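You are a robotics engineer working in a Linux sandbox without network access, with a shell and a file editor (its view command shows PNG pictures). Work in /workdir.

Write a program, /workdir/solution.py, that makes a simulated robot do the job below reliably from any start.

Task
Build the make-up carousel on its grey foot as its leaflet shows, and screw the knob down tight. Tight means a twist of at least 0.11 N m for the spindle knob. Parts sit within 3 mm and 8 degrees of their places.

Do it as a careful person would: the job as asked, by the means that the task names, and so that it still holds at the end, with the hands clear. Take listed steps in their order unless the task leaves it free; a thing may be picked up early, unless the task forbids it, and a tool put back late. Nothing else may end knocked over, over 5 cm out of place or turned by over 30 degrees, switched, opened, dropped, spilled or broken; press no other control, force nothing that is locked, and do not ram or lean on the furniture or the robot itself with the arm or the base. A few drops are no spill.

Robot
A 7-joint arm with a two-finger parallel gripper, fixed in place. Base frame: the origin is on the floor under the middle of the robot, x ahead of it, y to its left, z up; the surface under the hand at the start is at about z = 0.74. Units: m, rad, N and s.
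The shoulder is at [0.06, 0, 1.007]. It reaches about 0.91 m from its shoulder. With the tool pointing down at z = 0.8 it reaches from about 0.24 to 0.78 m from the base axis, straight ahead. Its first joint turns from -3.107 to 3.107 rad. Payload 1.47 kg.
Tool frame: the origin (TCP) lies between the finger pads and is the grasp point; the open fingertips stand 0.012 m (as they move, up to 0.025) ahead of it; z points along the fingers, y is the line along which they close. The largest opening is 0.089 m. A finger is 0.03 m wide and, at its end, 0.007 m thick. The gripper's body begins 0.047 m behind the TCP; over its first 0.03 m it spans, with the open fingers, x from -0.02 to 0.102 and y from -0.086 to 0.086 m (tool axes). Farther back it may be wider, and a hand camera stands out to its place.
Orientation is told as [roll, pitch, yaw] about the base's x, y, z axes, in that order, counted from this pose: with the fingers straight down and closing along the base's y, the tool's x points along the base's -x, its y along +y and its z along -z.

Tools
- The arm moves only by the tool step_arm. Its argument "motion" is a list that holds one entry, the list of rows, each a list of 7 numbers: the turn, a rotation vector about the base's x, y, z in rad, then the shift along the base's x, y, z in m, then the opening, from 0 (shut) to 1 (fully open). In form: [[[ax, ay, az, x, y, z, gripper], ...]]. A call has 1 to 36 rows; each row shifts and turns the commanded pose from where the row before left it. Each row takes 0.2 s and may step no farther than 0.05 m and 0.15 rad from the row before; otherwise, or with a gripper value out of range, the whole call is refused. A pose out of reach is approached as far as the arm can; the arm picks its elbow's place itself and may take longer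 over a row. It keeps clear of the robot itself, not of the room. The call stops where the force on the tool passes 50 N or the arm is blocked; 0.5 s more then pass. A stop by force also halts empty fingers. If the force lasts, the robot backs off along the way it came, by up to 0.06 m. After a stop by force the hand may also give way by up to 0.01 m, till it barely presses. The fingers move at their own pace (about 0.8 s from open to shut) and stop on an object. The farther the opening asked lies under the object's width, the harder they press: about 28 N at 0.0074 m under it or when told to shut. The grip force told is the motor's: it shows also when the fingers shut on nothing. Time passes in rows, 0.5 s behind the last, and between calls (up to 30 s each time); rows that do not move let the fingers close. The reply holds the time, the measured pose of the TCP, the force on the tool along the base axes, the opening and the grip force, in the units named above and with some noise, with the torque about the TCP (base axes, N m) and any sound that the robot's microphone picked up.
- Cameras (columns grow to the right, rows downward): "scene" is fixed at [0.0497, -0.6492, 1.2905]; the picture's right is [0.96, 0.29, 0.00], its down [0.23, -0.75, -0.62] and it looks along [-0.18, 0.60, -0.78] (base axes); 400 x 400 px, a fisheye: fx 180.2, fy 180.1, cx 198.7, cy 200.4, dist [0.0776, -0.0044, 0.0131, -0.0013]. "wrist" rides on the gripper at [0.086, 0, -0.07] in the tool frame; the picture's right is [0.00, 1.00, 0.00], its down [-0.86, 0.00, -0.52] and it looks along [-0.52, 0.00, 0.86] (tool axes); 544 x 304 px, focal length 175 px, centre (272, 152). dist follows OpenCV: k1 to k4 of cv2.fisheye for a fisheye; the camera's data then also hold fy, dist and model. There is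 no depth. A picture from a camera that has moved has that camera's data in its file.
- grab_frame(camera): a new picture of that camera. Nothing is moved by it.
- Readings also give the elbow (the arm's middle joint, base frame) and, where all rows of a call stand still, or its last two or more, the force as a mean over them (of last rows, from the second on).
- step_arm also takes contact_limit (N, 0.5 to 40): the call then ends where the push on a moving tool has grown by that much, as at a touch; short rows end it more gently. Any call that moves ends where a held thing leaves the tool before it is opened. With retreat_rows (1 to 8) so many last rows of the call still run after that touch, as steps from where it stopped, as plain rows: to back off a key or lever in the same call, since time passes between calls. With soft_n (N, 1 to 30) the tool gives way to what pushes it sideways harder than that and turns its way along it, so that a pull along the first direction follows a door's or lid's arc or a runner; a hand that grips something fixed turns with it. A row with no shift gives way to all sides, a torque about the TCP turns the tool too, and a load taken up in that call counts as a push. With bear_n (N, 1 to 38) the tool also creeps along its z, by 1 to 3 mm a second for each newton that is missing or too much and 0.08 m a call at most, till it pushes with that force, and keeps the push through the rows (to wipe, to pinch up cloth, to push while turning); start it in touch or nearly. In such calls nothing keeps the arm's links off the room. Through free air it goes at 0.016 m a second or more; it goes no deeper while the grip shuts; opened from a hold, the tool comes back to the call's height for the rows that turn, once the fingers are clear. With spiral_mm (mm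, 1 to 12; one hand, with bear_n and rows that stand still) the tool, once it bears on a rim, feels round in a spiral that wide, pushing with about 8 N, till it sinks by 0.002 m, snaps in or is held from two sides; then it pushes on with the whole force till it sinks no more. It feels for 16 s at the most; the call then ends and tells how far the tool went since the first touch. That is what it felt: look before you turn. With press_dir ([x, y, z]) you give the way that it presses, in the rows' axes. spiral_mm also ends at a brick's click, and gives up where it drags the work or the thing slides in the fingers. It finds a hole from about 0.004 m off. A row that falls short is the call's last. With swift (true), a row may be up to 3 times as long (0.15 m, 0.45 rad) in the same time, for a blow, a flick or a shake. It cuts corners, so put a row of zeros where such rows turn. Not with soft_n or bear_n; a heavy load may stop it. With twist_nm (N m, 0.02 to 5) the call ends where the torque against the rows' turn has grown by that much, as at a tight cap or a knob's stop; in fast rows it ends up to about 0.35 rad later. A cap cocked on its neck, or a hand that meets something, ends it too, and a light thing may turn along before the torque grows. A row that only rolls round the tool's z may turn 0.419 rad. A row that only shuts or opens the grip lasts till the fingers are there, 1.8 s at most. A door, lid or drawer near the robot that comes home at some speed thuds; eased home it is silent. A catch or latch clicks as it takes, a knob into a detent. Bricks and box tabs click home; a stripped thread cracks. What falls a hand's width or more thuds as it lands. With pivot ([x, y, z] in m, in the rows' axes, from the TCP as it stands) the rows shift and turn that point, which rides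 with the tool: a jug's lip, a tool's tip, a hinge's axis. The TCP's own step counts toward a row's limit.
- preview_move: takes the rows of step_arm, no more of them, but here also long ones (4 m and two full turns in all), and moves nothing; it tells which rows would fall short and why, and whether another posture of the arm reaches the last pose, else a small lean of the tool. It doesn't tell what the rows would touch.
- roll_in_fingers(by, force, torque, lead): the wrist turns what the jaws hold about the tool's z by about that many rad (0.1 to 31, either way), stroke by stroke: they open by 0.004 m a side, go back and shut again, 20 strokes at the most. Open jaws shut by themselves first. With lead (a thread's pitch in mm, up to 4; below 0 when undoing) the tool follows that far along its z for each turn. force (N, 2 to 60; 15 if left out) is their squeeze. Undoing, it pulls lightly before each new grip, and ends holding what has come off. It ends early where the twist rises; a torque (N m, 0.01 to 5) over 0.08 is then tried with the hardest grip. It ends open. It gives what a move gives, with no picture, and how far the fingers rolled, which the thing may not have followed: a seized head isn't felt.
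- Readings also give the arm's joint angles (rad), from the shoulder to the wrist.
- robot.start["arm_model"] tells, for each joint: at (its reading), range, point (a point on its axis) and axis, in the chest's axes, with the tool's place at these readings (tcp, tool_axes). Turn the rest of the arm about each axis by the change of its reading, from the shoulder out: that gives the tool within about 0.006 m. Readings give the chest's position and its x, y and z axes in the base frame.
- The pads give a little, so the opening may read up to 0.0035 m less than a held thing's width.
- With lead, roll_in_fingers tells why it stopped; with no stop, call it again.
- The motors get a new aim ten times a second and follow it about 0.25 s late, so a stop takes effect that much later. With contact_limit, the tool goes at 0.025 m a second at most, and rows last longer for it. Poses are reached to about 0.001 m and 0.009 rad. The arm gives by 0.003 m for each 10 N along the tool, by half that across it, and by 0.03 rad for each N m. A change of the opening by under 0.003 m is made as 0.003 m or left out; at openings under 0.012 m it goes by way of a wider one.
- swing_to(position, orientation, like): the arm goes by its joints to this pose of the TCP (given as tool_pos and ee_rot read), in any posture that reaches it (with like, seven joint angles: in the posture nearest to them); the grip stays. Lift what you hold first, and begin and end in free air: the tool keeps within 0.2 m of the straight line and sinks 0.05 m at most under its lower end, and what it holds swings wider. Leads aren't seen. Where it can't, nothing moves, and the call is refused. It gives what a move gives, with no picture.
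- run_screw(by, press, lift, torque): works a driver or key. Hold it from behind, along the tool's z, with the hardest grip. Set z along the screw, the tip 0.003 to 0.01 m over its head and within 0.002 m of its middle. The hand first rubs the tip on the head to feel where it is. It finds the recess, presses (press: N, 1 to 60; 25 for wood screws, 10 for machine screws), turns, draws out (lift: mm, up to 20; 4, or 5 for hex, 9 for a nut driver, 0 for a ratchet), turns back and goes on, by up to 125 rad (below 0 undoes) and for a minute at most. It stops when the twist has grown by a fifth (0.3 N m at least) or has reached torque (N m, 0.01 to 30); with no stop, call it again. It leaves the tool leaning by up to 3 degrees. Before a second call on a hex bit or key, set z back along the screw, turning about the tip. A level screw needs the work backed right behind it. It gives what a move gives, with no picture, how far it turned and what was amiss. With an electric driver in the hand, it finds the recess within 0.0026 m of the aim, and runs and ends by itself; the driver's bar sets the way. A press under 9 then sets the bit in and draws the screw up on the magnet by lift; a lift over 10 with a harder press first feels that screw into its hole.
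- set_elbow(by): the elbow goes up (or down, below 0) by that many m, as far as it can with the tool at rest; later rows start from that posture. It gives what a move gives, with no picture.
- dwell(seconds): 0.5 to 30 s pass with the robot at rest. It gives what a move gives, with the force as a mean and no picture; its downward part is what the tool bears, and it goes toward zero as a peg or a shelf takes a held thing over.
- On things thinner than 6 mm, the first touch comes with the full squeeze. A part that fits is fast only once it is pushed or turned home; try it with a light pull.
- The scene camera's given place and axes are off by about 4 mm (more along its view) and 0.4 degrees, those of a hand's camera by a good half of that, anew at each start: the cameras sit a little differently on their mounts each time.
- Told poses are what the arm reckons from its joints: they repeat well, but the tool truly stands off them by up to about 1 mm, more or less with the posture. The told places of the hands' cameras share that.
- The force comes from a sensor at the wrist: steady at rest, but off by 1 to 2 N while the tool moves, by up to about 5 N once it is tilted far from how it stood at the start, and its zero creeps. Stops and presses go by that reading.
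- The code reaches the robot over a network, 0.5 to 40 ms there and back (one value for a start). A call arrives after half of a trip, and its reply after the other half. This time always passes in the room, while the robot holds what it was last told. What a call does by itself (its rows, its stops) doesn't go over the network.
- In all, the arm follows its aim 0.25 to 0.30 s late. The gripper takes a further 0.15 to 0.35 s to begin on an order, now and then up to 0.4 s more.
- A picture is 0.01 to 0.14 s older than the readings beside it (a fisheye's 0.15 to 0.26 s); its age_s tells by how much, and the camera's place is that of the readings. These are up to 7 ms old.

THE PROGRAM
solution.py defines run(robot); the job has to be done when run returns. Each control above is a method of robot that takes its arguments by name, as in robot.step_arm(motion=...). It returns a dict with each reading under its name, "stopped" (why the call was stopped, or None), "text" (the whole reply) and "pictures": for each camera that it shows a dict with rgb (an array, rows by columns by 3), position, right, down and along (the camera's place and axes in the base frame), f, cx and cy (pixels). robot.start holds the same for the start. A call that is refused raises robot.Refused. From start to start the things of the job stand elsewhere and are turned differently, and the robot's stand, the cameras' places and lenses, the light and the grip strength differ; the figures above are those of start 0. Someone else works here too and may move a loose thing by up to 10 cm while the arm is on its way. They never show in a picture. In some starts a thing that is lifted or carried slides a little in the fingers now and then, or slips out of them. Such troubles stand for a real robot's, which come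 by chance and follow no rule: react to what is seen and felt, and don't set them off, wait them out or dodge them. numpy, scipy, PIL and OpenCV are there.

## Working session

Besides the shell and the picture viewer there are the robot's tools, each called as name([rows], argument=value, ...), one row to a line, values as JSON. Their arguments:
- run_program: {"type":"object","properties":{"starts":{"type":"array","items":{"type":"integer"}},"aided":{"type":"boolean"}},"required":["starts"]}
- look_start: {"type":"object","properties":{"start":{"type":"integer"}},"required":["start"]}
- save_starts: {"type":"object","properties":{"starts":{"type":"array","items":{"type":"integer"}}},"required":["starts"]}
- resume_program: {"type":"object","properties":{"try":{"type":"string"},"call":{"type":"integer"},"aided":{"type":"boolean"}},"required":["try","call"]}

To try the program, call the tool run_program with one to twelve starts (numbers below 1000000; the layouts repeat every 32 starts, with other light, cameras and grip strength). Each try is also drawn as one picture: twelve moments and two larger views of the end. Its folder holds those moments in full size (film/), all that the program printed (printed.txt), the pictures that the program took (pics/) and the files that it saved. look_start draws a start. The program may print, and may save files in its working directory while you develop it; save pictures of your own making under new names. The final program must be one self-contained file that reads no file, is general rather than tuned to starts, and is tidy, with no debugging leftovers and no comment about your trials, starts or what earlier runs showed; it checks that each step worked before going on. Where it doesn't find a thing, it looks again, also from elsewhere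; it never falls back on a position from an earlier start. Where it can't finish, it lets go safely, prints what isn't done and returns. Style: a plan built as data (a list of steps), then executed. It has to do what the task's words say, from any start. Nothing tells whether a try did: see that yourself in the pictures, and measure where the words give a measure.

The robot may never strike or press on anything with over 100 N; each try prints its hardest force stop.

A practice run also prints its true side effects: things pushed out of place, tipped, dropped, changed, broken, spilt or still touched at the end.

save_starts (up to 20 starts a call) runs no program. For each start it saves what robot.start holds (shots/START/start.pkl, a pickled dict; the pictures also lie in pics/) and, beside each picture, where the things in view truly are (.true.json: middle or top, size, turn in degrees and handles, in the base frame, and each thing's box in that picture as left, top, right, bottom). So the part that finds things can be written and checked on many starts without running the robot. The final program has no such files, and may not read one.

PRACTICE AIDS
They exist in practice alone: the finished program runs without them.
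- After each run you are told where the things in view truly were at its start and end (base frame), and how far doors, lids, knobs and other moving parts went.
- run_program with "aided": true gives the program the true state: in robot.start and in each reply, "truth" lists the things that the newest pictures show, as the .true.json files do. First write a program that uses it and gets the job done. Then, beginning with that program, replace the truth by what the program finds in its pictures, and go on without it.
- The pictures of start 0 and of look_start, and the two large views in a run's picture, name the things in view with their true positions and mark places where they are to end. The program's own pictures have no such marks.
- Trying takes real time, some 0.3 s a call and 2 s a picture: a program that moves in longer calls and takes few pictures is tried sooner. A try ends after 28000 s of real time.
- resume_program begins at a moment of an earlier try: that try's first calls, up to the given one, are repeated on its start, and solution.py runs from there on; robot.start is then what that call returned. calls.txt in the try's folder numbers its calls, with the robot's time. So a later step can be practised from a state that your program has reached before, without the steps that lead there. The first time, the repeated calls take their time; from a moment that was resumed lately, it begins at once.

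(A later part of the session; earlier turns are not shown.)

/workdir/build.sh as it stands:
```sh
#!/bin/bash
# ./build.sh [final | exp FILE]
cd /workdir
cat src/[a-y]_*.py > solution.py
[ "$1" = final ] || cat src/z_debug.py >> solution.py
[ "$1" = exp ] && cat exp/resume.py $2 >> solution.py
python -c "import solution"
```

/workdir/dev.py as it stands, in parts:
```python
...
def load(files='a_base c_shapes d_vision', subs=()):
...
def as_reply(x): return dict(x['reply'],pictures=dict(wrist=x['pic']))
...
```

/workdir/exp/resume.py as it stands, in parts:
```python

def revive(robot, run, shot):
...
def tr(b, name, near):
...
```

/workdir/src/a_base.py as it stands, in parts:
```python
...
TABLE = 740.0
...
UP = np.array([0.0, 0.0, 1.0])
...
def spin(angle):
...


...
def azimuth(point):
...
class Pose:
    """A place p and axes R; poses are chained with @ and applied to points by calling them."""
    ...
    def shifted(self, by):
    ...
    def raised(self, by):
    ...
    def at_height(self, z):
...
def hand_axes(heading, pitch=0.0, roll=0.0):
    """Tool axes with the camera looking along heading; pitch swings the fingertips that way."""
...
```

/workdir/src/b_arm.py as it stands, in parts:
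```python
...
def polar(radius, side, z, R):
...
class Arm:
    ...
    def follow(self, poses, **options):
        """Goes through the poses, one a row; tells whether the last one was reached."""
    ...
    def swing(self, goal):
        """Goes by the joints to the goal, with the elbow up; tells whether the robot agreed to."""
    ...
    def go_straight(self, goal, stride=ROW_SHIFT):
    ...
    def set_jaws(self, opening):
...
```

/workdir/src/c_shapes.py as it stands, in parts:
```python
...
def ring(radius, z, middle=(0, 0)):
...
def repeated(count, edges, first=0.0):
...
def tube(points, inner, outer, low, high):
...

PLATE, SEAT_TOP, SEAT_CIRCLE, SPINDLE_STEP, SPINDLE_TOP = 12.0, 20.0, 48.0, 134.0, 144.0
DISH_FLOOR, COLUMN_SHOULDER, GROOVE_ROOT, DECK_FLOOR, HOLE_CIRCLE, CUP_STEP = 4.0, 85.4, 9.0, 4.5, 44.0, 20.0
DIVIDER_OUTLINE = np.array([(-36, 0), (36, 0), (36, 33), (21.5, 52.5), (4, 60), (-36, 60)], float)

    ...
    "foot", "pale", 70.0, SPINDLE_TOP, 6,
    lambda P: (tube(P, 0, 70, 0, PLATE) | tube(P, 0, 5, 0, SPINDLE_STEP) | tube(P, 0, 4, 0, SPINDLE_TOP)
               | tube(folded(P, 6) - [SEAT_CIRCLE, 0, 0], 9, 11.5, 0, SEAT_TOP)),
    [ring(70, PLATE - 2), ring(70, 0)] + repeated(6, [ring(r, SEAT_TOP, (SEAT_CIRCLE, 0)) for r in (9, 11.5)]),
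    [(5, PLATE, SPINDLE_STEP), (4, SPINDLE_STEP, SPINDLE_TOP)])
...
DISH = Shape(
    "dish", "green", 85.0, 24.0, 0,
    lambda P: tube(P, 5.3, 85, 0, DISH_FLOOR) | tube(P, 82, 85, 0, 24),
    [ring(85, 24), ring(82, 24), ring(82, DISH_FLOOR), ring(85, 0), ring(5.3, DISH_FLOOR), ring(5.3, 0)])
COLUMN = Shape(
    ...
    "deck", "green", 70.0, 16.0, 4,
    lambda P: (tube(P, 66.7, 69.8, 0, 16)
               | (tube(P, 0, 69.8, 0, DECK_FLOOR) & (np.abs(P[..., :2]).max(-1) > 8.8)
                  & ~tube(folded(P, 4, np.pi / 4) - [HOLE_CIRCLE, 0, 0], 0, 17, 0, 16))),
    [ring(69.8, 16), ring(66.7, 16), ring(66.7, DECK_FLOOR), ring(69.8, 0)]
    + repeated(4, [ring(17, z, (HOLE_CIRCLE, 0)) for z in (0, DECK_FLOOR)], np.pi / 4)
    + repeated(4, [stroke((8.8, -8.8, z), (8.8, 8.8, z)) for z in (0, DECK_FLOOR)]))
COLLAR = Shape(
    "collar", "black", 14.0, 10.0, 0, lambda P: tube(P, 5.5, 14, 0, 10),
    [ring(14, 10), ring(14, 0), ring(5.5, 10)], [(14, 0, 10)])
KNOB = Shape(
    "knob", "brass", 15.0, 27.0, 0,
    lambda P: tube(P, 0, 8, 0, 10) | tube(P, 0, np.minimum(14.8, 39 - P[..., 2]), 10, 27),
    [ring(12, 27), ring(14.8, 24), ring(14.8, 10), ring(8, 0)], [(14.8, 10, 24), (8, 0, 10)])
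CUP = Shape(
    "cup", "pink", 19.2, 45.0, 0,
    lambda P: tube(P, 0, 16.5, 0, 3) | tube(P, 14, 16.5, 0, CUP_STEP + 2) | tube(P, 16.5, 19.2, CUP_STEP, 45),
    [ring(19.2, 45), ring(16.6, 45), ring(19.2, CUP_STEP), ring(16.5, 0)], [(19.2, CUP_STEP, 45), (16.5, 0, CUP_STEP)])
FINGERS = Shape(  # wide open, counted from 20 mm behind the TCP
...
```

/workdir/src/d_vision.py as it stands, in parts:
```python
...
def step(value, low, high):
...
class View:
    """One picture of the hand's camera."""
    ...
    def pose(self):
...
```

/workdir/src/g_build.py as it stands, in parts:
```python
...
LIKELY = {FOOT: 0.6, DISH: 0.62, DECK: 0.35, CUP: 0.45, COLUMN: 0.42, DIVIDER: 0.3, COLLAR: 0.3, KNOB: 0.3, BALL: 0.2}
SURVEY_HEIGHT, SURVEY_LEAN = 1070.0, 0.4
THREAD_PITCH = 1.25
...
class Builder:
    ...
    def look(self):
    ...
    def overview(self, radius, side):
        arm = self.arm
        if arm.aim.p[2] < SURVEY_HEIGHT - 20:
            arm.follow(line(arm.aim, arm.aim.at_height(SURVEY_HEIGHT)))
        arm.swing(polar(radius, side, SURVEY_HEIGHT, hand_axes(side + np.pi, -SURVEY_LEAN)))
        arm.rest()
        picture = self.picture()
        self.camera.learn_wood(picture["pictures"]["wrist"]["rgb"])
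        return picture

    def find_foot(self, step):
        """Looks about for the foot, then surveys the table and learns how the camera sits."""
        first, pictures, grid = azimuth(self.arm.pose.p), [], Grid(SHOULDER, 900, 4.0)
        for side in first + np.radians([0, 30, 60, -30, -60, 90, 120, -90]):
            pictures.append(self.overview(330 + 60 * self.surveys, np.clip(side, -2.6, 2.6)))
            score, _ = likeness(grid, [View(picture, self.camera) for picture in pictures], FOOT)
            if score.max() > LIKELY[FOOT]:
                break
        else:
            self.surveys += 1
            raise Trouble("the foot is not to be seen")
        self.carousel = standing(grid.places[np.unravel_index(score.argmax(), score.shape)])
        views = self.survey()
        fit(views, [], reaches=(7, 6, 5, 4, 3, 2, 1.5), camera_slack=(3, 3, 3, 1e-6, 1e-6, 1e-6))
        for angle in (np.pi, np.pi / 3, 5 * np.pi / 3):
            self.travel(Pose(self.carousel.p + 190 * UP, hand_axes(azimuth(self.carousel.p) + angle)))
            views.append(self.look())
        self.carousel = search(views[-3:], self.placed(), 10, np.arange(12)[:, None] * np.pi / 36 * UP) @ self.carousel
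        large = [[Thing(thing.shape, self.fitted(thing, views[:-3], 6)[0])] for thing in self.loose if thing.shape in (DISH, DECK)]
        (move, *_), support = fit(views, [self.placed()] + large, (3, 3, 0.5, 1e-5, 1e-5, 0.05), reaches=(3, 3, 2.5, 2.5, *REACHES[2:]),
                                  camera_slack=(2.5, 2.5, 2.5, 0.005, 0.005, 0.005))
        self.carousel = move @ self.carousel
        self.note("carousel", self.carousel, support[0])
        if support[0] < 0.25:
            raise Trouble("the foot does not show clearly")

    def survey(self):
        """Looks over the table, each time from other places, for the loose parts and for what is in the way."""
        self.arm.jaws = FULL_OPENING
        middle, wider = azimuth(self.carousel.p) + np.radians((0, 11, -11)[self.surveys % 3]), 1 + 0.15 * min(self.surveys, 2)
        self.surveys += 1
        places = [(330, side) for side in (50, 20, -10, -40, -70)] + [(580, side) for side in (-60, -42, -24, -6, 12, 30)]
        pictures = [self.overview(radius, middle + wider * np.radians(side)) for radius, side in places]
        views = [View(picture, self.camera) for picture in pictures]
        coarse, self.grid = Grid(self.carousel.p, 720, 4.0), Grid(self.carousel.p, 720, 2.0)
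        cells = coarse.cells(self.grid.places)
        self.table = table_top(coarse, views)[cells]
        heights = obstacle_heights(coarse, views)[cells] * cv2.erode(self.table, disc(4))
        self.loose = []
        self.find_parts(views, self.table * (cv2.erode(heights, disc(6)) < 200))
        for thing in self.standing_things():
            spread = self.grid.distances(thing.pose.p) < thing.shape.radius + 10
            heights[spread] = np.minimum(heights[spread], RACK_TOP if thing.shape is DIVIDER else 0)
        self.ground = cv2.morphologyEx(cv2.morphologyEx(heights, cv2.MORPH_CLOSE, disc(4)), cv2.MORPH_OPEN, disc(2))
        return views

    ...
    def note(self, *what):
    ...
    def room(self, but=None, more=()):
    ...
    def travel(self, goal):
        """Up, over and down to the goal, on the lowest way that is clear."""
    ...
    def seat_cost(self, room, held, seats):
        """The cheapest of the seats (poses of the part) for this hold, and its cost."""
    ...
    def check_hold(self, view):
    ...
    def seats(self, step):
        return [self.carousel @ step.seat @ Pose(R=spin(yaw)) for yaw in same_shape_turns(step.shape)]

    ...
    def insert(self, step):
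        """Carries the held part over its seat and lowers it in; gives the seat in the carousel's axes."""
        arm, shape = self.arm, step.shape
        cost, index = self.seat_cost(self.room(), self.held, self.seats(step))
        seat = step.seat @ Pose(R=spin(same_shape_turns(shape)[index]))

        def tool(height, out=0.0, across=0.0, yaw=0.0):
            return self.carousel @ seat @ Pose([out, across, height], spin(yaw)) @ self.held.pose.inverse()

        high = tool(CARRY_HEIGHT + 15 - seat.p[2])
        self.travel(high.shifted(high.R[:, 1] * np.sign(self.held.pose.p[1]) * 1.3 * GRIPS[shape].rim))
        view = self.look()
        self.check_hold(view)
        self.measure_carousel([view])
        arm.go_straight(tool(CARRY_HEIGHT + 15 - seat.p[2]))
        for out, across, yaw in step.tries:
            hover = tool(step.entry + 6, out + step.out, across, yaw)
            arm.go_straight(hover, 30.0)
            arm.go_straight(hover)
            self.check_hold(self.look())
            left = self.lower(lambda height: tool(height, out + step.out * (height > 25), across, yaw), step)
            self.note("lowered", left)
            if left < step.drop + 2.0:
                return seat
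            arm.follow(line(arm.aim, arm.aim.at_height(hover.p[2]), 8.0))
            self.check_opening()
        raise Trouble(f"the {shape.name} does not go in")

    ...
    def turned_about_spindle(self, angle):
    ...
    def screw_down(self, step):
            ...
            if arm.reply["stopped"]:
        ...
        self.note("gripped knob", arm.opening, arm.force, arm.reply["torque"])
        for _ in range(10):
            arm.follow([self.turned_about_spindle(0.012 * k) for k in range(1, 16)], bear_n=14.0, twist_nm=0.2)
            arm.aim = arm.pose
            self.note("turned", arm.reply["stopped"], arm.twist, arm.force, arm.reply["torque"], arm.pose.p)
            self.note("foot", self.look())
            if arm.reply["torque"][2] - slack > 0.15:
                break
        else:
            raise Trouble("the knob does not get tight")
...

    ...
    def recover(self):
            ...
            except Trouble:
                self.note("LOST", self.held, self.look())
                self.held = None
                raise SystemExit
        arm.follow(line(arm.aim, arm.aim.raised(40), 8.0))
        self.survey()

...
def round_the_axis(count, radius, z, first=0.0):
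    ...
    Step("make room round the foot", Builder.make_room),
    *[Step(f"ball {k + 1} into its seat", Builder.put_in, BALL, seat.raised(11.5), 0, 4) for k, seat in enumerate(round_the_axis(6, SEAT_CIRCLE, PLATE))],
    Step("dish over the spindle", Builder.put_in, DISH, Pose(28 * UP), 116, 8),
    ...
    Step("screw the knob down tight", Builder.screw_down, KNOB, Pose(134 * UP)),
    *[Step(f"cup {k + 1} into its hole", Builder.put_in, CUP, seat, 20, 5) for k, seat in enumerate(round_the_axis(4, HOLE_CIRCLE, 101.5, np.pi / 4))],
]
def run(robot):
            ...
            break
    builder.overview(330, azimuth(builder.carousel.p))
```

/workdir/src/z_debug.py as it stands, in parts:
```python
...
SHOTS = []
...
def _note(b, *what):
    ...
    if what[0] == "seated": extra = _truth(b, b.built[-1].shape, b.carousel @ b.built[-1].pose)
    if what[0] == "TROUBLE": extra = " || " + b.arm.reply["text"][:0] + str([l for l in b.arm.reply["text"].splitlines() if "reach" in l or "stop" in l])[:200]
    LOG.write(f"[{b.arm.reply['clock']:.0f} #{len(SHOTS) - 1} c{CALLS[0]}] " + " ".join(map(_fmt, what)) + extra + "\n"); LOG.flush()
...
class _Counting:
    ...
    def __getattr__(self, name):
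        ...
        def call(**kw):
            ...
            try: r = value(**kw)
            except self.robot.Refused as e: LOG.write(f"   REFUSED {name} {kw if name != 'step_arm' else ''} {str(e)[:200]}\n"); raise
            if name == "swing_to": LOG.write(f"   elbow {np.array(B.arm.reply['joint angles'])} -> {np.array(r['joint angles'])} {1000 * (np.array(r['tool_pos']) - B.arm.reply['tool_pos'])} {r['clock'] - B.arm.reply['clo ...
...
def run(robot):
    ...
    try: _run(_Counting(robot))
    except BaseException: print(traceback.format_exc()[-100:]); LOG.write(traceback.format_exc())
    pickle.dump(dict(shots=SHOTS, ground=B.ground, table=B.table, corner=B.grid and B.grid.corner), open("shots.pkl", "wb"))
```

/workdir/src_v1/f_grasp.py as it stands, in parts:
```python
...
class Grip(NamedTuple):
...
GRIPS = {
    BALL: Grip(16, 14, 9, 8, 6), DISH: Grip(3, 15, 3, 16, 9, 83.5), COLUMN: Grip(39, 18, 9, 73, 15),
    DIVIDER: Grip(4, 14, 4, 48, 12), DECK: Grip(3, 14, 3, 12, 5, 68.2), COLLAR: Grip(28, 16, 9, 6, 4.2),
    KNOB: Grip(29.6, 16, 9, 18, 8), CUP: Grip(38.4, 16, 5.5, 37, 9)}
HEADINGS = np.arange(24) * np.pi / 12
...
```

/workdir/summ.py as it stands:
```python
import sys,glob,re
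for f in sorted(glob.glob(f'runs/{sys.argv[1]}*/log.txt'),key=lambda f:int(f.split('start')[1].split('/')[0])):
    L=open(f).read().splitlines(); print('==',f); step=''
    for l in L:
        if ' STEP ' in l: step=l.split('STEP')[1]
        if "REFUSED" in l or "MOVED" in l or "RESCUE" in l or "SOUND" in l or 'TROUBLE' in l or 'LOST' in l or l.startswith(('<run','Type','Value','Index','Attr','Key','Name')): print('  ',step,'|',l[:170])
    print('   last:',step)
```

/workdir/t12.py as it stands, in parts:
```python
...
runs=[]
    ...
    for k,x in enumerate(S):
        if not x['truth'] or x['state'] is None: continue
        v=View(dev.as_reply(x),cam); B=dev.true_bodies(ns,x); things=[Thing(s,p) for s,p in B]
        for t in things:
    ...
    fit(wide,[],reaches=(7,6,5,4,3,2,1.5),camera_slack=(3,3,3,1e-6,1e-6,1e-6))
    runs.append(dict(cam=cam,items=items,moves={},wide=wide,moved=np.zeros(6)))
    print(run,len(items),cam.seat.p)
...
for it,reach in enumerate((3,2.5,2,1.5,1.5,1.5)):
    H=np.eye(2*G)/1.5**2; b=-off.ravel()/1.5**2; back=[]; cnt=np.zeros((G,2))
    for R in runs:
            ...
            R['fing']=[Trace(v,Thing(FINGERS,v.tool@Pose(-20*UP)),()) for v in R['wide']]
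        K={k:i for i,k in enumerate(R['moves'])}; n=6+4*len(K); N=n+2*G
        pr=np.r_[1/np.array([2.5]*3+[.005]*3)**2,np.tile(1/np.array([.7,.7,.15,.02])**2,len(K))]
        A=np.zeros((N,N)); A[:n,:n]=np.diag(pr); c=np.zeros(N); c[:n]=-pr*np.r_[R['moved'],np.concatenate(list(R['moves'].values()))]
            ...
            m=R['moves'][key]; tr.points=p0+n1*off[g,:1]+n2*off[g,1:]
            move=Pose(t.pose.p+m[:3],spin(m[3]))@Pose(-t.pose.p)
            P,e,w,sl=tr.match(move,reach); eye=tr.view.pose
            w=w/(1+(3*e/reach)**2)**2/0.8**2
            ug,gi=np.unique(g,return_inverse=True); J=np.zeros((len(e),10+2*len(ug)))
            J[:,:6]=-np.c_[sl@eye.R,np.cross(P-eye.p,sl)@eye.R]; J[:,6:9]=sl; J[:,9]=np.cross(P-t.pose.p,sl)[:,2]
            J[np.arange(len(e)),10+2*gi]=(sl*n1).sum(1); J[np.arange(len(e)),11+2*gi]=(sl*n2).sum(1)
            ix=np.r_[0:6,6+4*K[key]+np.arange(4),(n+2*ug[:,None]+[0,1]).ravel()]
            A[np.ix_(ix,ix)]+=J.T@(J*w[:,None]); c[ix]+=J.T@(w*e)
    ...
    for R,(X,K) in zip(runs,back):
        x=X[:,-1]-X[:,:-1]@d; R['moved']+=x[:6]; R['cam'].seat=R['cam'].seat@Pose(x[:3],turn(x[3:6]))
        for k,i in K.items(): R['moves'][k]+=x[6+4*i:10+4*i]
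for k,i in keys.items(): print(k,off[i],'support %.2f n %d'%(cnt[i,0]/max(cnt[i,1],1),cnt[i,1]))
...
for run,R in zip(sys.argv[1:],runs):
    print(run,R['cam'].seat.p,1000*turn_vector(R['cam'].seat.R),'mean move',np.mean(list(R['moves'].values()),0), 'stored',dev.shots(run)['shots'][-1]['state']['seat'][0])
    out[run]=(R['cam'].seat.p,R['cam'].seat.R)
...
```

```bash
cd /workdir && python3 - <<'E'
s=open('t12.py').read()
s=s.replace("if not x['truth'] or x['state'] is None: continue","if not x['truth'] or x['state'] is None or k%3: continue")
s=s.replace("        v=View(dev.as_reply(x),cam); B=","        v=View(dev.as_reply(x),cam); v.colours; v.__dict__['colours']=None; B=")
s=s.replace("    runs.append(dict(cam=cam,items=items,moves={},wide=wide,moved=np.zeros(6)))","    wide=wide[:3]\n    for v in wide: v.__dict__['colours']=None\n    del S\n    runs.append(dict(cam=cam,items=items,moves={},wide=wide,moved=np.zeros(9)))")
s=s.replace("n=6+4*len(K)","n=9+4*len(K)").replace("np.array([2.5]*3+[.005]*3)","np.array([2.5]*3+[.005]*3+[2]*3)")
s=s.replace("move=Pose(t.pose.p+m[:3],spin(m[3]))","move=Pose(t.pose.p+m[:3]+R['moved'][6:],spin(m[3]))")
s=s.replace("J=np.zeros((len(e),10+2*len(ug)))","J=np.zeros((len(e),13+2*len(ug))); J[:,-3:]=sl")
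s=s.replace("ix=np.r_[0:6,6+4*K[key]+np.arange(4),(n+2*ug[:,None]+[0,1]).ravel()]","ix=np.r_[0:6,9+4*K[key]+np.arange(4),(n+2*ug[:,None]+[0,1]).ravel(),6:9]")
s=s.replace("R['moved']+=x[:6]","R['moved']+=x[:9]").replace("x[6+4*i:10+4*i]","x[9+4*i:13+4*i]")
s=s.replace("'mean move',np.mean(list(R['moves'].values()),0)","'offset',R['moved'][6:]")
s=s.replace("H=np.eye(2*G)/1.5**2; b=-off.ravel()/1.5**2","H=np.eye(2*G)/.7**2; b=-off.ravel()/.7**2")
open('t12.py','w').write(s)
E
time python3 t12.py 024_start1 021_start4 021_start3 021_start2 020_start5 020_start6 | grep -v "'1')"; python3 - <<'E'
import json
for t in json.load(open('/workdir/shots/1/pics/000_scene.true.json'))['things']: print(t['name'],t['size'],t['foot_top_z'])
E
```

```text
024_start1 226 [-1.51 -0.45  0.07]
021_start4 188 [-1.47 -0.54  3.71]
021_start3 29 [ 0.47  2.63 -0.58]
021_start2 23 [1.56 0.72 2.81]
020_start5 80 [-0.52 -2.02  2.64]
020_start6 106 [ 0.09 -2.3  -1.48]
('foot', 'r70.0', 'z10.0', 'c0') [ 0.04 -1.19] support 0.36 n 1959
('foot', 'r70.0', 'z0.0', 'c0') [-0.27  1.37] support 0.27 n 889
('foot', 'r9.0', 'z20.0', 'c48') [0.41 0.8 ] support 0.41 n 2950
('foot', 'r11.5', 'z20.0', 'c48') [-0.22 -0.57] support 0.26 n 3787
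('foot', 'wall', (5, 12.0, 134.0)) [-0.08  0.  ] support 0.37 n 2734
('foot', 'wall', (4, 134.0, 144.0)) [0.02 0.  ] support 0.28 n 268
('dish', 'r85.0', 'z24.0', 'c0') [ 0.05 -0.54] support 0.48 n 3258
('dish', 'r82.0', 'z24.0', 'c0') [ 0.02 -0.53] support 0.40 n 3213
('dish', 'r82.0', 'z4.0', 'c0') [ 0.15 -0.28] support 0.36 n 2226
('dish', 'r85.0', 'z0.0', 'c0') [-0.48  1.27] support 0.31 n 961
('dish', 'r5.3', 'z4.0', 'c0') [-0.22 -0.07] support 0.43 n 196
('dish', 'r5.3', 'z0.0', 'c0') [0.44 0.49] support 0.36 n 67
('column', 'r20.0', 'z85.4', 'c0') [ 0.19 -0.19] support 0.38 n 688
('column', 'r20.0', 'z0.0', 'c0') [0.06 0.09] support 0.25 n 521
('column', 'r5.3', 'z91.0', 'c0') [ 0.03 -0.21] support 0.55 n 231
('column', 'r7.0', 'z91.0', 'c8') [ 0.09 -0.23] support 0.36 n 479
('column', 'r4.0', 'z85.4', 'c15') [-0.01 -0.34] support 0.43 n 608
('column', 'r41.2', 'z42.7', 'c20') [-0.05  0.  ] support 0.31 n 3617
('column', 'wall', (20, 0, 85.4)) [0.1 0. ] support 0.33 n 1954
('divider', '-0,0', '34') [-0.41 -0.26] support 0.10 n 1790
('divider', '36,16', '15') [ 0.32 -0.03] support 0.19 n 1306
('divider', '29,43', '11') [0.43 0.01] support 0.36 n 1180
('divider', '13,56', '8') [0.39 0.03] support 0.39 n 884
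('divider', '-16,60', '18') [0.26 0.05] support 0.38 n 1463
('divider', '-36,30', '28') [ 0.19 -0.1 ] support 0.32 n 850
('deck', 'r69.8', 'z16.0', 'c0') [-0.27 -0.49] support 0.54 n 1854
('deck', 'r66.7', 'z16.0', 'c0') [-0.4  -0.01] support 0.47 n 1848
('deck', 'r66.7', 'z4.5', 'c0') [-0.31  0.65] support 0.53 n 1032
('deck', 'r69.8', 'z0.0', 'c0') [-0.54  0.37] support 0.50 n 886
('deck', 'r17.0', 'z0.0', 'c44') [-0.14  0.38] support 0.54 n 1164
('deck', 'r17.0', 'z4.5', 'c44') [-0.19  0.27] support 0.56 n 2263
('deck', 'r7.3', 'z0.0', 'c9') [0.21 0.17] support 0.42 n 189
('deck', 'r7.3', 'z4.5', 'c9') [-0.    0.35] support 0.58 n 401
('collar', 'r14.0', 'z10.0', 'c0') [-0.28 -0.6 ] support 0.35 n 166
('collar', 'r14.0', 'z0.0', 'c0') [-0.48  0.14] support 0.29 n 95
('collar', 'r5.5', 'z10.0', 'c0') [0.46 0.2 ] support 0.11 n 66
('collar', 'wall', (14, 0, 10)) [-0.34  0.  ] support 0.50 n 56
('knob', 'r12.0', 'z27.0', 'c0') [-0.06 -0.16] support 0.43 n 101
('knob', 'r14.8', 'z24.0', 'c0') [-0.07 -0.4 ] support 0.44 n 114
('knob', 'r14.8', 'z10.0', 'c0') [-0.3   0.85] support 0.33 n 78
('knob', 'r8.0', 'z0.0', 'c0') [ 0.61 -0.4 ] support 0.23 n 24
('knob', 'wall', (14.8, 10, 24)) [-0.07  0.  ] support 0.46 n 43
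('knob', 'wall', (8, 0, 10)) [0. 0.] support 0.00 n 0
('cup', 'r19.2', 'z45.0', 'c0') [ 0.03 -0.47] support 0.44 n 1206
('cup', 'r16.6', 'z45.0', 'c0') [-0.01 -0.28] support 0.52 n 1035
('cup', 'r19.2', 'z20.0', 'c0') [-0.13 -0.31] support 0.29 n 658
('cup', 'r16.5', 'z0.0', 'c0') [-0.74  1.07] support 0.10 n 588
('cup', 'wall', (19.2, 20.0, 45)) [-0.17  0.  ] support 0.42 n 623
('cup', 'wall', (16.5, 0, 20.0)) [-0.27  0.  ] support 0.19 n 227
024_start1 [-1.23 -0.26  0.01] [ 1.3  -1.36  1.78] offset [ 0.11 -0.82 -0.6 ] stored [-1.18 -0.36  0.01]
021_start4 [-1.47 -0.68  3.74] [-1.31 -0.13  0.09] offset [-0.05 -0.59 -0.17] stored [-1.06  0.25  0.35]
021_start3 [ 0.11  2.51 -0.55] [-0.94  3.27  1.31] offset [-0.19  0.48  0.27] stored [ 0.61  2.32 -0.77]
021_start2 [1.44 0.67 2.86] [-0.24  1.5   0.84] offset [0.05 0.34 0.3 ] stored [ 1.3  -0.03  2.36]
020_start5 [-0.65 -2.18  2.67] [-1.89 -0.98 -5.22] offset [-0.17 -0.13 -0.48] stored [-0.71  0.54 -0.57]
020_start6 [-0.28 -1.93 -1.61] [ 3.6   2.14 -1.37] offset [-0.26  0.37  0.06] stored [-0.74  1.46 -7.15]
carousel foot [0.14, 0.14, 0.144] [0.74, 0.884]
turntable dish [0.17, 0.17, 0.024] [0.74, 0.764]
grooved column [0.04, 0.04, 0.091] [0.74, 0.831]
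dish divider [0.072, 0.004, 0.06] [0.745, 0.805]
dish divider [0.072, 0.004, 0.06] [0.745, 0.805]
dish divider [0.072, 0.004, 0.06] [0.745, 0.805]
dish divider [0.072, 0.004, 0.06] [0.745, 0.805]
cup deck [0.139, 0.139, 0.016] [0.74, 0.756]
brush cup [0.039, 0.037, 0.045] [0.74, 0.785]
brush cup [0.039, 0.037, 0.045] [0.74, 0.785]
brush cup [0.039, 0.037, 0.045] [0.74, 0.785]
brush cup [0.039, 0.037, 0.045] [0.74, 0.785]
bearing ball [0.016, 0.016, 0.016] [0.74, 0.756]
bearing ball [0.016, 0.016, 0.016] [0.74, 0.756]
bearing ball [0.016, 0.016, 0.016] [0.74, 0.756]
bearing ball [0.016, 0.016, 0.016] [0.74, 0.756]
real	0m10.883s
user	0m11.388s
sys	0m1.032s
```

```bash
cd /workdir && sed -n '558,570p' runs/024_start1/calls.txt; cat > exp/knob1.py <<'E'
def _run(robot):
    b = revive(robot, "024_start1", 117); arm = b.arm; grip = GRIPS[KNOB]
    arm.jaws = arm.opening
    def state(tag):
        b.look(); b.note(tag, "twist", arm.twist, arm.force, np.array(arm.reply["torque"]), arm.pose.p, [(n, tr(b, n, b.carousel.p)["yaw"]) for n in ("knob", "foot", "deck", "collar")], tr(b, "knob", b.carousel.p)["centre"][2])
    arm.go_straight(Pose(arm.aim.p, hand_axes(azimuth(arm.aim.p) + np.pi + 0.5)))
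    state("open")
    print(arm.reply["text"])
    arm.set_jaws(grip.width - grip.squeeze); state("grip")
    for k in range(14):
        arm.follow([b.turned_about_spindle(0.01 * k) for k in range(1, 6)] + [b.turned_about_spindle(0.05)] * 3, bear_n=14.0); arm.aim = arm.pose
        state("turn")
        if arm.reply["torque"][2] > 0.3: break
    arm.set_jaws(42); state("open")
    arm.set_jaws(grip.width - grip.squeeze); state("grip")
    for k in range(12):
        arm.follow([b.turned_about_spindle(-0.01 * k) for k in range(1, 4)] + [b.turned_about_spindle(-0.03)] * 3, bear_n=14.0); arm.aim = arm.pose
        state("back")
E
./build.sh exp exp/knob1.py
```

```text
558 794.7 s step_arm
559 797.8 s step_arm
560 842.2 s roll_in_fingers
561 898.3 s roll_in_fingers
562 953.0 s roll_in_fingers
563 967.1 s roll_in_fingers
564 969.5 s step_arm
565 971.3 s step_arm
566 976.0 s step_arm
567 976.0 s grab_frame
568 980.0 s step_arm
569 980.0 s grab_frame
570 982.0 s step_arm
```

resume_program(try="024_start1", call=563, aided=true)

```text
start 1: the program ran to its end; ended at 1020 s after 57 calls; force stops 0; side effects: cs knob is still touched; picture: runs/027_start1/film.png
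truly, at the start (base frame, m): carousel foot middle [0.476, -0.125, 0.812], turned 177.0 degrees; turntable dish middle [0.329, 0.084, 0.752], turned -96.0 degrees; grooved column middle [0.332, -0.39, 0.785], turned 163.0 degrees; dish divider middle [0.515, -0.285, 0.775], turned -180.0 degrees; dish divider middle [0.515, -0.325, 0.775], turned -180.0 degrees; dish divider middle [0.515, -0.365, 0.775], turned -180.0 degrees; dish divider middle [0.515, -0.405, 0.775], turned -180.0 degrees; cup deck middle [0.538, 0.072, 0.748], turned -89.0 degrees; brush cup middle [0.325, -0.071, 0.762], turned 3.0 degrees; brush cup middle [0.342, -0.301, 0.762], turned -125.0 degrees; brush cup middle [0.42, -0.324, 0.762], turned 84.0 degrees; brush cup middle [0.285, -0.575, 0.762], turned 122.0 degrees; bearing ball middle [0.212, -0.342, 0.748], turned -31.0 degrees; bearing ball middle [0.313, -0.117, 0.748], turned 133.0 degrees; bearing ball middle [0.362, -0.134, 0.748], turned -63.0 degrees; bearing ball middle [0.423, -0.227, 0.748], turned -90.0 degrees
truly, at the end (base frame, m): carousel foot middle [0.477, -0.125, 0.812], turned 177.0 degrees; turntable dish middle [0.478, -0.125, 0.78], turned -132.0 degrees; grooved column middle [0.477, -0.126, 0.817], turned -122.0 degrees; dish divider middle [0.503, -0.088, 0.802], turned 55.0 degrees; dish divider middle [0.515, -0.325, 0.775], turned -180.0 degrees; dish divider middle [0.515, -0.365, 0.775], turned -180.0 degrees; dish divider middle [0.515, -0.405, 0.775], turned -180.0 degrees; cup deck middle [0.478, -0.126, 0.865], turned -122.0 degrees; brush cup middle [0.325, -0.071, 0.762], turned 3.0 degrees; brush cup middle [0.342, -0.301, 0.762], turned -125.0 degrees; brush cup middle [0.42, -0.324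, 0.762], turned 84.0 degrees; brush cup middle [0.285, -0.575, 0.762], turned 122.0 degrees; spindle collar middle [0.477, -0.126, 0.868], turned -174.0 degrees; spindle knob middle [0.477, -0.125, 0.888], turned -21.0 degrees; carousel leaflet middle [0.744, -0.122, 0.873], turned -96.0 degrees; divider block middle [0.515, -0.345, 0.748], turned -90.0 degrees
clock: 966.3
tool_pos: [0.4771, -0.1254, 0.9123]
ee_rot: [0.003, -0.004, -2.941]
wrist_force: [0.3, 0.2, -0.3]
mean force: [0.46, 0.29, -0.32]
torque: [-0.03, 0.04, 0.0]
opening: 0.0448
finger_force: 0.1
joint angles: [-0.147, -0.045, -0.143, 2.258, -0.014, 0.93, -0.482]
elbow: [0.097, -0.0127, 1.302]
joints allow a turn about the tool's z of: [3.491, -2.443]
chest position: [-0.0001, 0.0002, 1.007]
chest axes: [[1.0, 0.0, 0.0], [0.0, 1.0, 0.0], [0.0, 0.0, 1.0]]
```

```bash
cd /workdir && grep -v elbow runs/027_start1/log.txt | sed 's/^\[[^]]*\]//' | cut -c1-190
```

```text
 open twist 3.64 [ 0.46  0.29 -0.32] [-0.03  0.04  0.  ] [ 477.1 -125.4  912.3] [('knob', -11.0), ('foot', 177.0), ('deck', -122.0), ('collar', -174.0)] 0.89
 grip twist 3.64 [ 0.4   0.14 -0.25] [-0.05  0.05 -0.01] [ 477.1 -125.6  912.4] [('knob', -11.0), ('foot', 177.0), ('deck', -122.0), ('collar', -174.0)] 0.89
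 turn twist 3.58 [-5.3   1.79 13.4 ] [-0.02  0.17 -0.03] [ 478.1 -125.6  911.6] [('knob', -11.0), ('foot', 177.0), ('deck', -122.0), ('collar', -174.0)] 0.89
 turn twist 3.54 [-4.81  1.12 13.83] [-0.03  0.14  0.07] [ 478.4 -125.6  911.3] [('knob', -12.0), ('foot', 177.0), ('deck', -122.0), ('collar', -174.0)] 0.89
 turn twist 3.49 [-4.88  1.05 13.95] [-0.04  0.12  0.09] [ 478.5 -125.7  911.1] [('knob', -14.0), ('foot', 177.0), ('deck', -122.0), ('collar', -174.0)] 0.89
 turn twist 3.44 [-4.83  0.93 13.94] [-0.04  0.12  0.1 ] [ 478.4 -126.   910.8] [('knob', -16.0), ('foot', 177.0), ('deck', -122.0), ('collar', -174.0)] 0.89
 turn twist 3.40 [-4.67  0.73 13.75] [0.   0.12 0.13] [ 478.5 -126.1  910.7] [('knob', -18.0), ('foot', 177.0), ('deck', -122.0), ('collar', -174.0)] 0.89
 turn twist 3.35 [-4.57  0.95 13.84] [-0.07  0.17  0.13] [ 478.5 -126.2  910.5] [('knob', -20.0), ('foot', 177.0), ('deck', -122.0), ('collar', -174.0)] 0.89
 turn twist 3.30 [-4.31  0.67 14.02] [-0.04  0.13  0.17] [ 478.7 -126.3  910.4] [('knob', -23.0), ('foot', 177.0), ('deck', -122.0), ('collar', -174.0)] 0.89
 turn twist 3.25 [-3.28 -0.13 14.14] [0.   0.14 0.18] [ 478.6 -126.4  910.3] [('knob', -25.0), ('foot', 177.0), ('deck', -122.0), ('collar', -174.0)] 0.89
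 turn twist 3.20 [-3.21 -0.13 13.9 ] [-0.02  0.16  0.18] [ 478.7 -126.5  910.3] [('knob', -28.0), ('foot', 177.0), ('deck', -122.0), ('collar', -174.0)] 0.89
 turn twist 3.15 [-3.27 -0.14 14.14] [-0.04  0.14  0.18] [ 478.7 -126.5  910.3] [('knob', -31.0), ('foot', 177.0), ('deck', -122.0), ('collar', -174.0)] 0.89
 turn twist 3.10 [-2.81 -0.28 13.13] [-0.05  0.2   0.16] [ 478.9 -126.5  909.9] [('knob', -32.0), ('foot', 177.0), ('deck', -122.0), ('collar', -174.0)] 0.89
 turn twist 3.05 [-2.99 -0.51 14.02] [-0.08  0.14  0.39] [ 479.3 -126.7  909.4] [('knob', -32.0), ('foot', 177.0), ('deck', -122.0), ('collar', -174.0)] 0.89
 open twist 3.05 [ 0.47  0.09 -0.27] [-0.01  0.08 -0.01] [ 479.3 -126.7  909.4] [('knob', -32.0), ('foot', 177.0), ('deck', -122.0), ('collar', -174.0)] 0.89
 grip twist 3.05 [ 0.45  0.2  -0.37] [-0.02  0.05 -0.01] [ 479.3 -126.7  909.5] [('knob', -32.0), ('foot', 177.0), ('deck', -122.0), ('collar', -174.0)] 0.89
 back twist 3.07 [-6.21  2.14 13.86] [0.04 0.24 0.05] [ 479.7 -126.7  909.4] [('knob', -32.0), ('foot', 177.0), ('deck', -122.0), ('collar', -174.0)] 0.89
 back twist 3.10 [-6.2   2.31 13.93] [ 0.07  0.22 -0.04] [ 479.9 -126.9  909.2] [('knob', -32.0), ('foot', 177.0), ('deck', -122.0), ('collar', -174.0)] 0.89
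 back twist 3.13 [-4.41  1.76 14.03] [ 0.02  0.24 -0.1 ] [ 480.2 -126.8  908.9] [('knob', -32.0), ('foot', 177.0), ('deck', -122.0), ('collar', -174.0)] 0.89
 back twist 3.15 [-4.35  1.9  13.77] [ 0.03  0.2  -0.18] [ 480.2 -126.8  908.5] [('knob', -31.0), ('foot', 177.0), ('deck', -122.0), ('collar', -174.0)] 0.89
 back twist 3.18 [-4.72  2.08 13.9 ] [ 0.02  0.24 -0.18] [ 480.3 -126.7  908.2] [('knob', -30.0), ('foot', 177.0), ('deck', -122.0), ('collar', -174.0)] 0.89
 back twist 3.21 [-4.97  2.05 13.89] [ 0.03  0.23 -0.16] [ 480.4 -126.7  908. ] [('knob', -29.0), ('foot', 177.0), ('deck', -122.0), ('collar', -174.0)] 0.89
 back twist 3.24 [-4.76  2.02 13.81] [ 0.03  0.21 -0.19] [ 480.9 -126.7  907.8] [('knob', -28.0), ('foot', 177.0), ('deck', -122.0), ('collar', -174.0)] 0.89
 back twist 3.27 [-4.1   3.47 13.42] [ 0.04  0.21 -0.17] [ 481.  -126.7  907.5] [('knob', -27.0), ('foot', 177.0), ('deck', -122.0), ('collar', -174.0)] 0.89
 back twist 3.30 [-4.06  3.61 13.88] [ 0.03  0.25 -0.2 ] [ 480.9 -126.5  907.2] [('knob', -25.0), ('foot', 177.0), ('deck', -122.0), ('collar', -174.0)] 0.89
 back twist 3.33 [-4.08  3.77 13.84] [-0.02  0.28 -0.19] [ 481.  -126.4  907.1] [('knob', -24.0), ('foot', 177.0), ('deck', -122.0), ('collar', -174.0)] 0.89
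 back twist 3.37 [-3.98  3.35 13.89] [ 0.06  0.25 -0.19] [ 481.1 -126.3  907. ] [('knob', -22.0), ('foot', 177.0), ('deck', -122.0), ('collar', -174.0)] 0.89
 back twist 3.39 [-4.14  3.53 13.96] [ 0.05  0.26 -0.15] [ 481.1 -126.2  907. ] [('knob', -21.0), ('foot', 177.0), ('deck', -122.0), ('collar', -174.0)] 0.89
```

```bash
cd /workdir && df -h . | tail -1; du -sh runs
python3 - <<'E'
s=open('src/c_shapes.py').read()
def rep(a,b):
    global s
    assert a in s,a
    s=s.replace(a,b)
rep("[(-36, 0), (36, 0), (36, 33), (21.5, 52.5), (4, 60), (-36, 60)]","[(-35.8, 0), (35.7, 0), (35.7, 32.8), (21.3, 52.1), (4, 59.6), (-35.8, 59.7)]")
rep("[ring(70, PLATE - 2), ring(70, 0)] + repeated(6, [ring(r, SEAT_TOP, (SEAT_CIRCLE, 0)) for r in (9, 11.5)])","[ring(70, 8.8), ring(69.8, 1.3)] + repeated(6, [ring(r, SEAT_TOP, (SEAT_CIRCLE, 0)) for r in (9.3, 11.2)])")
rep("[ring(85, 24), ring(82, 24), ring(82, DISH_FLOOR), ring(85, 0), ring(5.3, DISH_FLOOR), ring(5.3, 0)]","[ring(85, 23.6), ring(82, 23.6), ring(82.1, DISH_FLOOR), ring(84.6, 1.3), ring(5.2, DISH_FLOOR), ring(5.5, 0.3)]")
rep("4.0, 85.4, 9.0, 4.5, 44.0, 20.0","3.8, 85.2, 9.0, 4.9, 44.0, 20.0")
rep("tube(P, 66.7, 69.8, 0, 16)","tube(P, 66.3, 69.5, 0, 16)"); rep("tube(P, 0, 69.8, 0, DECK_FLOOR)","tube(P, 0, 69.5, 0, DECK_FLOOR)")
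rep("[ring(69.8, 16), ring(66.7, 16), ring(66.7, DECK_FLOOR), ring(69.8, 0)]","[ring(69.5, 15.7), ring(66.3, 15.9), ring(66.4, DECK_FLOOR), ring(69.3, 0.3)]")
rep("[ring(17, z, (HOLE_CIRCLE, 0)) for z in (0, DECK_FLOOR)]","[ring(16.85, z, (HOLE_CIRCLE, 0)) for z in (0.3, DECK_FLOOR)]")
rep("[ring(14, 10), ring(14, 0), ring(5.5, 10)], [(14, 0, 10)]","[ring(13.7, 9.6), ring(13.6, 0.2), ring(5.9, 10)], [(13.7, 0, 10)]")
rep("[ring(12, 27), ring(14.8, 24), ring(14.8, 10), ring(8, 0)]","[ring(12, 26.9), ring(14.8, 23.7), ring(14.6, 10.7), ring(8.4, 0)]")
rep("lambda P: tube(P, 0, 16.5, 0, 3) | tube(P, 14, 16.5, 0, CUP_STEP + 2) | tube(P, 16.5, 19.2, CUP_STEP, 45)","lambda P: tube(P, 13 * (P[..., 2] > 3), 14.5 + 0.09 * P[..., 2], 0, CUP_STEP + 2) | tube(P, 16.5, 19.2, CUP_STEP, 45)")
rep("[ring(19.2, 45), ring(16.6, 45), ring(19.2, CUP_STEP), ring(16.5, 0)], [(19.2, CUP_STEP, 45), (16.5, 0, CUP_STEP)]","[ring(19.2, 44.7), ring(16.6, 44.8), ring(19.1, CUP_STEP), ring(14.5, 0)], [(19.1, CUP_STEP, 45)]")
open('src/c_shapes.py','w').write(s)
E
time python3 t12.py 024_start1 021_start4 021_start3 021_start2 020_start5 020_start6 | grep -v "'1')" | awk '{$1=$1};1'
```

```text
/dev/vda        252G  2.7G   79G   4% /
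1.2G	runs
024_start1 226 [-1.51 -0.45 0.07]
021_start4 188 [-1.47 -0.54 3.71]
021_start3 29 [ 0.47 2.63 -0.58]
021_start2 23 [1.56 0.72 2.81]
020_start5 80 [-0.52 -2.02 2.64]
020_start6 106 [ 0.09 -2.3 -1.48]
('foot', 'r70.0', 'z8.8', 'c0') [0.15 0.08] support 0.29 n 826
('foot', 'r69.8', 'z1.3', 'c0') [0.01 0.62] support 0.27 n 669
('foot', 'r9.3', 'z20.0', 'c48') [0.12 0.82] support 0.41 n 3033
('foot', 'r11.2', 'z20.0', 'c48') [-0.13 -0.88] support 0.25 n 3725
('foot', 'wall', (5, 12.0, 134.0)) [-0.08 0. ] support 0.37 n 2733
('foot', 'wall', (4, 134.0, 144.0)) [0.02 0. ] support 0.28 n 268
('dish', 'r85.0', 'z23.6', 'c0') [ 0.05 -0.17] support 0.48 n 3264
('dish', 'r82.0', 'z23.6', 'c0') [ 0.02 -0.24] support 0.41 n 3214
('dish', 'r82.1', 'z3.8', 'c0') [-0.03 0.01] support 0.35 n 2085
('dish', 'r84.6', 'z1.3', 'c0') [-0.15 0.29] support 0.35 n 614
('dish', 'r5.2', 'z3.8', 'c0') [-0.12 0.13] support 0.43 n 198
('dish', 'r5.5', 'z0.3', 'c0') [0.28 0.26] support 0.32 n 68
('column', 'r20.0', 'z85.2', 'c0') [ 0.19 -0.04] support 0.38 n 687
('column', 'r20.0', 'z0.0', 'c0') [0.07 0.08] support 0.25 n 521
('column', 'r5.3', 'z91.0', 'c0') [ 0.03 -0.24] support 0.56 n 231
('column', 'r7.0', 'z91.0', 'c8') [ 0.09 -0.26] support 0.36 n 479
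('column', 'r4.0', 'z85.2', 'c15') [-0.01 -0.17] support 0.43 n 608
('column', 'r41.1', 'z42.6', 'c20') [-0.06 0. ] support 0.31 n 3622
('column', 'wall', (20, 0, 85.2)) [0.1 0. ] support 0.33 n 1955
('divider', '-0,0', '34') [-0.45 -0.29] support 0.10 n 1809
('divider', '36,16', '15') [0.18 0.02] support 0.19 n 1172
('divider', '28,42', '11') [ 0.21 -0. ] support 0.36 n 1185
('divider', '13,56', '8') [0.07 0.03] support 0.39 n 888
('divider', '-16,60', '18') [-0.1 0.04] support 0.37 n 1387
('divider', '-36,30', '28') [-0.1 -0.11] support 0.31 n 813
('deck', 'r69.5', 'z15.7', 'c0') [ 0.02 -0.17] support 0.55 n 1857
('deck', 'r66.3', 'z15.9', 'c0') [-0.01 0.1 ] support 0.48 n 1848
('deck', 'r66.4', 'z4.9', 'c0') [-0.07 0.31] support 0.53 n 1010
('deck', 'r69.3', 'z0.3', 'c0') [-0.01 0.16] support 0.54 n 767
('deck', 'r16.9', 'z0.3', 'c44') [-0.01 0.13] support 0.55 n 1205
('deck', 'r16.9', 'z4.9', 'c44') [-0.05 -0.1 ] support 0.55 n 2253
('deck', 'r7.3', 'z0.0', 'c9') [0.28 0.11] support 0.41 n 188
('deck', 'r7.3', 'z4.9', 'c9') [-0. -0.01] support 0.58 n 393
('collar', 'r13.7', 'z9.6', 'c0') [ 0.01 -0.24] support 0.34 n 166
('collar', 'r13.6', 'z0.2', 'c0') [-0.09 0.12] support 0.24 n 61
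('collar', 'r5.9', 'z10.0', 'c0') [0.38 0.14] support 0.17 n 66
('collar', 'wall', (13.7, 0, 10)) [0.03 0. ] support 0.45 n 12
('knob', 'r12.0', 'z26.9', 'c0') [-0.07 -0.11] support 0.43 n 101
('knob', 'r14.8', 'z23.7', 'c0') [-0.06 -0.11] support 0.44 n 110
('knob', 'r14.6', 'z10.7', 'c0') [-0.05 0.4 ] support 0.37 n 66
('knob', 'r8.4', 'z0.0', 'c0') [ 0.38 -0.25] support 0.28 n 28
('knob', 'wall', (14.8, 10, 24)) [-0.06 0. ] support 0.45 n 43
('knob', 'wall', (8, 0, 10)) [0. 0.] support 0.00 n 0
('cup', 'r19.2', 'z44.7', 'c0') [ 0.04 -0.25] support 0.45 n 1209
('cup', 'r16.6', 'z44.8', 'c0') [-0.02 -0.16] support 0.54 n 1037
('cup', 'r19.1', 'z20.0', 'c0') [-0.04 -0.37] support 0.30 n 626
('cup', 'r14.5', 'z0.0', 'c0') [0.01 0.54] support 0.21 n 451
('cup', 'wall', (19.1, 20.0, 45)) [-0.07 0. ] support 0.43 n 149
024_start1 [-1.23 -0.27 0.04] [ 1.3 -1.37 1.74] offset [ 0.1 -0.82 -0.64] stored [-1.18 -0.36 0.01]
021_start4 [-1.48 -0.7 3.76] [-1.42 -0.13 0.05] offset [-0.07 -0.57 -0.18] stored [-1.06 0.25 0.35]
021_start3 [ 0.12 2.51 -0.53] [-1.04 3.15 1.26] offset [-0.22 0.37 0.25] stored [ 0.61 2.32 -0.77]
021_start2 [1.45 0.64 2.85] [-0.5 1.36 0.81] offset [0.05 0.3 0.29] stored [ 1.3 -0.03 2.36]
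020_start5 [-0.63 -2.18 2.68] [-1.9 -1.13 -5.22] offset [-0.19 -0.14 -0.46] stored [-0.71 0.54 -0.57]
020_start6 [-0.29 -1.93 -1.6 ] [ 3.54 2.18 -1.39] offset [-0.28 0.33 0.11] stored [-0.74 1.46 -7.15]
real	0m12.224s
user	0m12.614s
sys	0m1.143s
```

```bash
cd /workdir && python3 - <<'E'
s=open('src/c_shapes.py').read()
def rep(a,b):
    global s
    assert a in s,a
    s=s.replace(a,b)
rep("tube(P, 0, 70, 0, PLATE) |","tube(P, 0, 70, 0, PLATE) |")
rep("PLATE, SEAT_TOP, SEAT_CIRCLE, SPINDLE_STEP, SPINDLE_TOP = 12.0,","PLATE, SEAT_TOP, SEAT_CIRCLE, SPINDLE_STEP, SPINDLE_TOP = 9.0,")
rep("[ring(70, 8.8), ring(69.8, 1.3)] + repeated(6, [ring(r, SEAT_TOP, (SEAT_CIRCLE, 0)) for r in (9.3, 11.2)])","[ring(70.1, PLATE), ring(69.8, 1.8)] + repeated(6, [ring(r, z, (SEAT_CIRCLE, 0)) for r, z in ((9.4, 20.6), (11.2, 19.6))])")
rep("9, 11.5, 0, SEAT_TOP","9.4, 11.2, 0, SEAT_TOP")
rep("tube(P, 5.5, 14, 0, 10)","tube(P, 5.9, 13.7, 0, 9.6)"); rep('"black", 14.0, 10.0','"black", 13.7, 10.0'); rep("[(13.7, 0, 10)]","[(13.7, 0, 9.6)]"); rep("ring(5.9, 10)","ring(6, 9.8)")
rep("tube(P, 16.5, 19.2, CUP_STEP, 45)","tube(P, 16.5, 19.1, CUP_STEP, 44.7)"); rep("ring(19.2, 44.7)","ring(19.2, 44.5)"); rep("ring(14.5, 0)","ring(14.5, 0.5)")
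open('src/c_shapes.py','w').write(s)

s=open('src/f_grasp.py').read()
rep("CUP: Grip(38.4, 16, 5.5, 37, 9)","CUP: Grip(38, 16, 9, 36, 11)")
rep("COLLAR: Grip(28, 16","COLLAR: Grip(27.5, 16")
rep("8, 6), DISH","8, 6), DISH"); rep("12, 5, 68.2)","12, 5, 67.9)")
open('src/f_grasp.py','w').write(s)

s=open('src/g_build.py').read()
rep("""        arm.swing(polar(radius, side, SURVEY_HEIGHT, hand_axes(side + np.pi, -SURVEY_LEAN)))
""","""        for farther in (0, 50, 100):
            lean = np.interp(radius + farther, (380, 580), (0.15, 0.4))
            if arm.swing(polar(radius + farther, side, SURVEY_HEIGHT, hand_axes(side + np.pi, -lean))):
                break
""")
rep("SURVEY_HEIGHT, SURVEY_LEAN = 1070.0, 0.4","SURVEY_HEIGHT = 1070.0")
s=s.replace("330 + 60","380 + 60").replace("[(330, side)","[(380, side)").replace("overview(330,","overview(380,")
rep("        self.carousel = move @ self.carousel\n        self.note(\"carousel\", self.carousel, support[0])","        self.carousel = (move @ self.carousel).at_height(TABLE)\n        self.note(\"carousel\", self.carousel, support[0])")
rep("seat.raised(11.5), 0, 4) for k, seat in enumerate(round_the_axis(6, SEAT_CIRCLE, PLATE))]","seat, 0, 4, 11.5) for k, seat in enumerate(round_the_axis(6, SEAT_CIRCLE, 12))]")
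rep("CUP, seat, 20, 5)","CUP, seat, 20, 2.5, 15.5)")
rep("""        cost, index = self.seat_cost(self.room(), self.held, self.seats(step))
""","""        cost, index = self.seat_cost(self.room(), self.held, self.seats(step))
        self.note("seat cost", cost)
""")
rep("return [self.carousel @ step.seat @ Pose(R=spin(yaw)) for","return [self.carousel @ step.seat @ Pose(step.drop * UP, spin(yaw)) for")
rep("hover = tool(step.entry + 6,","hover = tool(max(step.entry, step.drop) + 6,")
rep("""        for _ in range(10):
            arm.follow([self.turned_about_spindle(0.012 * k) for k in range(1, 16)], bear_n=14.0, twist_nm=0.2)
            arm.aim = arm.pose
            self.note("turned", arm.reply["stopped"], arm.twist, arm.force, arm.reply["torque"], arm.pose.p)
            self.note("foot", self.look())
            if arm.reply["torque"][2] - slack > 0.15:
                break
""","""        twists = [0.0]
        for _ in range(16):
            arm.follow([self.turned_about_spindle(0.01 * min(k, 5)) for k in range(1, 9)], bear_n=14.0)
            arm.aim = arm.pose
            twists.append(arm.reply["torque"][2] - slack)
            self.note("turned", arm.reply["stopped"], arm.twist, arm.force, arm.reply["torque"], arm.pose.p)
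            if twists[-1] > 0.24 or min(twists[-2:]) > 0.155:
                break
""")
rep("""        self.travel(high.shifted(""","""        self.check_hold(self.look())
        self.travel(high.shifted(""")
rep("""                self.note("LOST", self.held, self.look())
                self.held = None
                raise SystemExit
""","""                self.note("LOST", self.held, arm.pose, self.look())
                name, self.held = self.held.shape.name, None
                self.survey()
                self.note("LIES", name)
                raise SystemExit
""")
open('src/g_build.py','w').write(s)
s=open('src/z_debug.py').read()
rep('''    if what[0] == "TROUBLE"''','''    if what[0] == "LIES": extra = str({(tuple(t['centre']), t['tilt'], t['yaw']) for x in SHOTS[-11:] for t in x['truth'] or [] if t['name'].endswith(what[1])})
    if what[0] == "TROUBLE"''')
rep("{kw if name != 'step_arm' else ''}","{np.round(kw['position'], 2) if name == 'swing_to' else ''}")
rep("except BaseException: print(traceback.format_exc()[-100:]);","except BaseException: print(traceback.format_exc()[-40:]);")
open('src/z_debug.py','w').write(s)
s=open('summ.py').read()
rep("'LOST' in l or","'LOST' in l or 'LIES' in l or"); rep("l[:170]","l[:400 if 'LIES' in l else 150]")
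open('summ.py','w').write(s)
E
grep -n "drop" src/g_build.py; ./build.sh
```

```text
339:        return [self.carousel @ step.seat @ Pose(step.drop * UP, spin(yaw)) for yaw in same_shape_turns(step.shape)]
370:            hover = tool(max(step.entry, step.drop) + 6, out + step.out, across, yaw)
376:            if left < step.drop + 2.0:
385:        levels = [level for level in (step.entry - 7, step.entry - 22, 26, 24) if step.drop + 10 < level < step.entry]
386:        for level in sorted(levels, reverse=True) + [step.drop - 1.0 * (step.drop == 0)]:
394:                if reached or left < step.drop + 0.8:
505:    drop: float = 0.0  # how far above its seat it is let go
```

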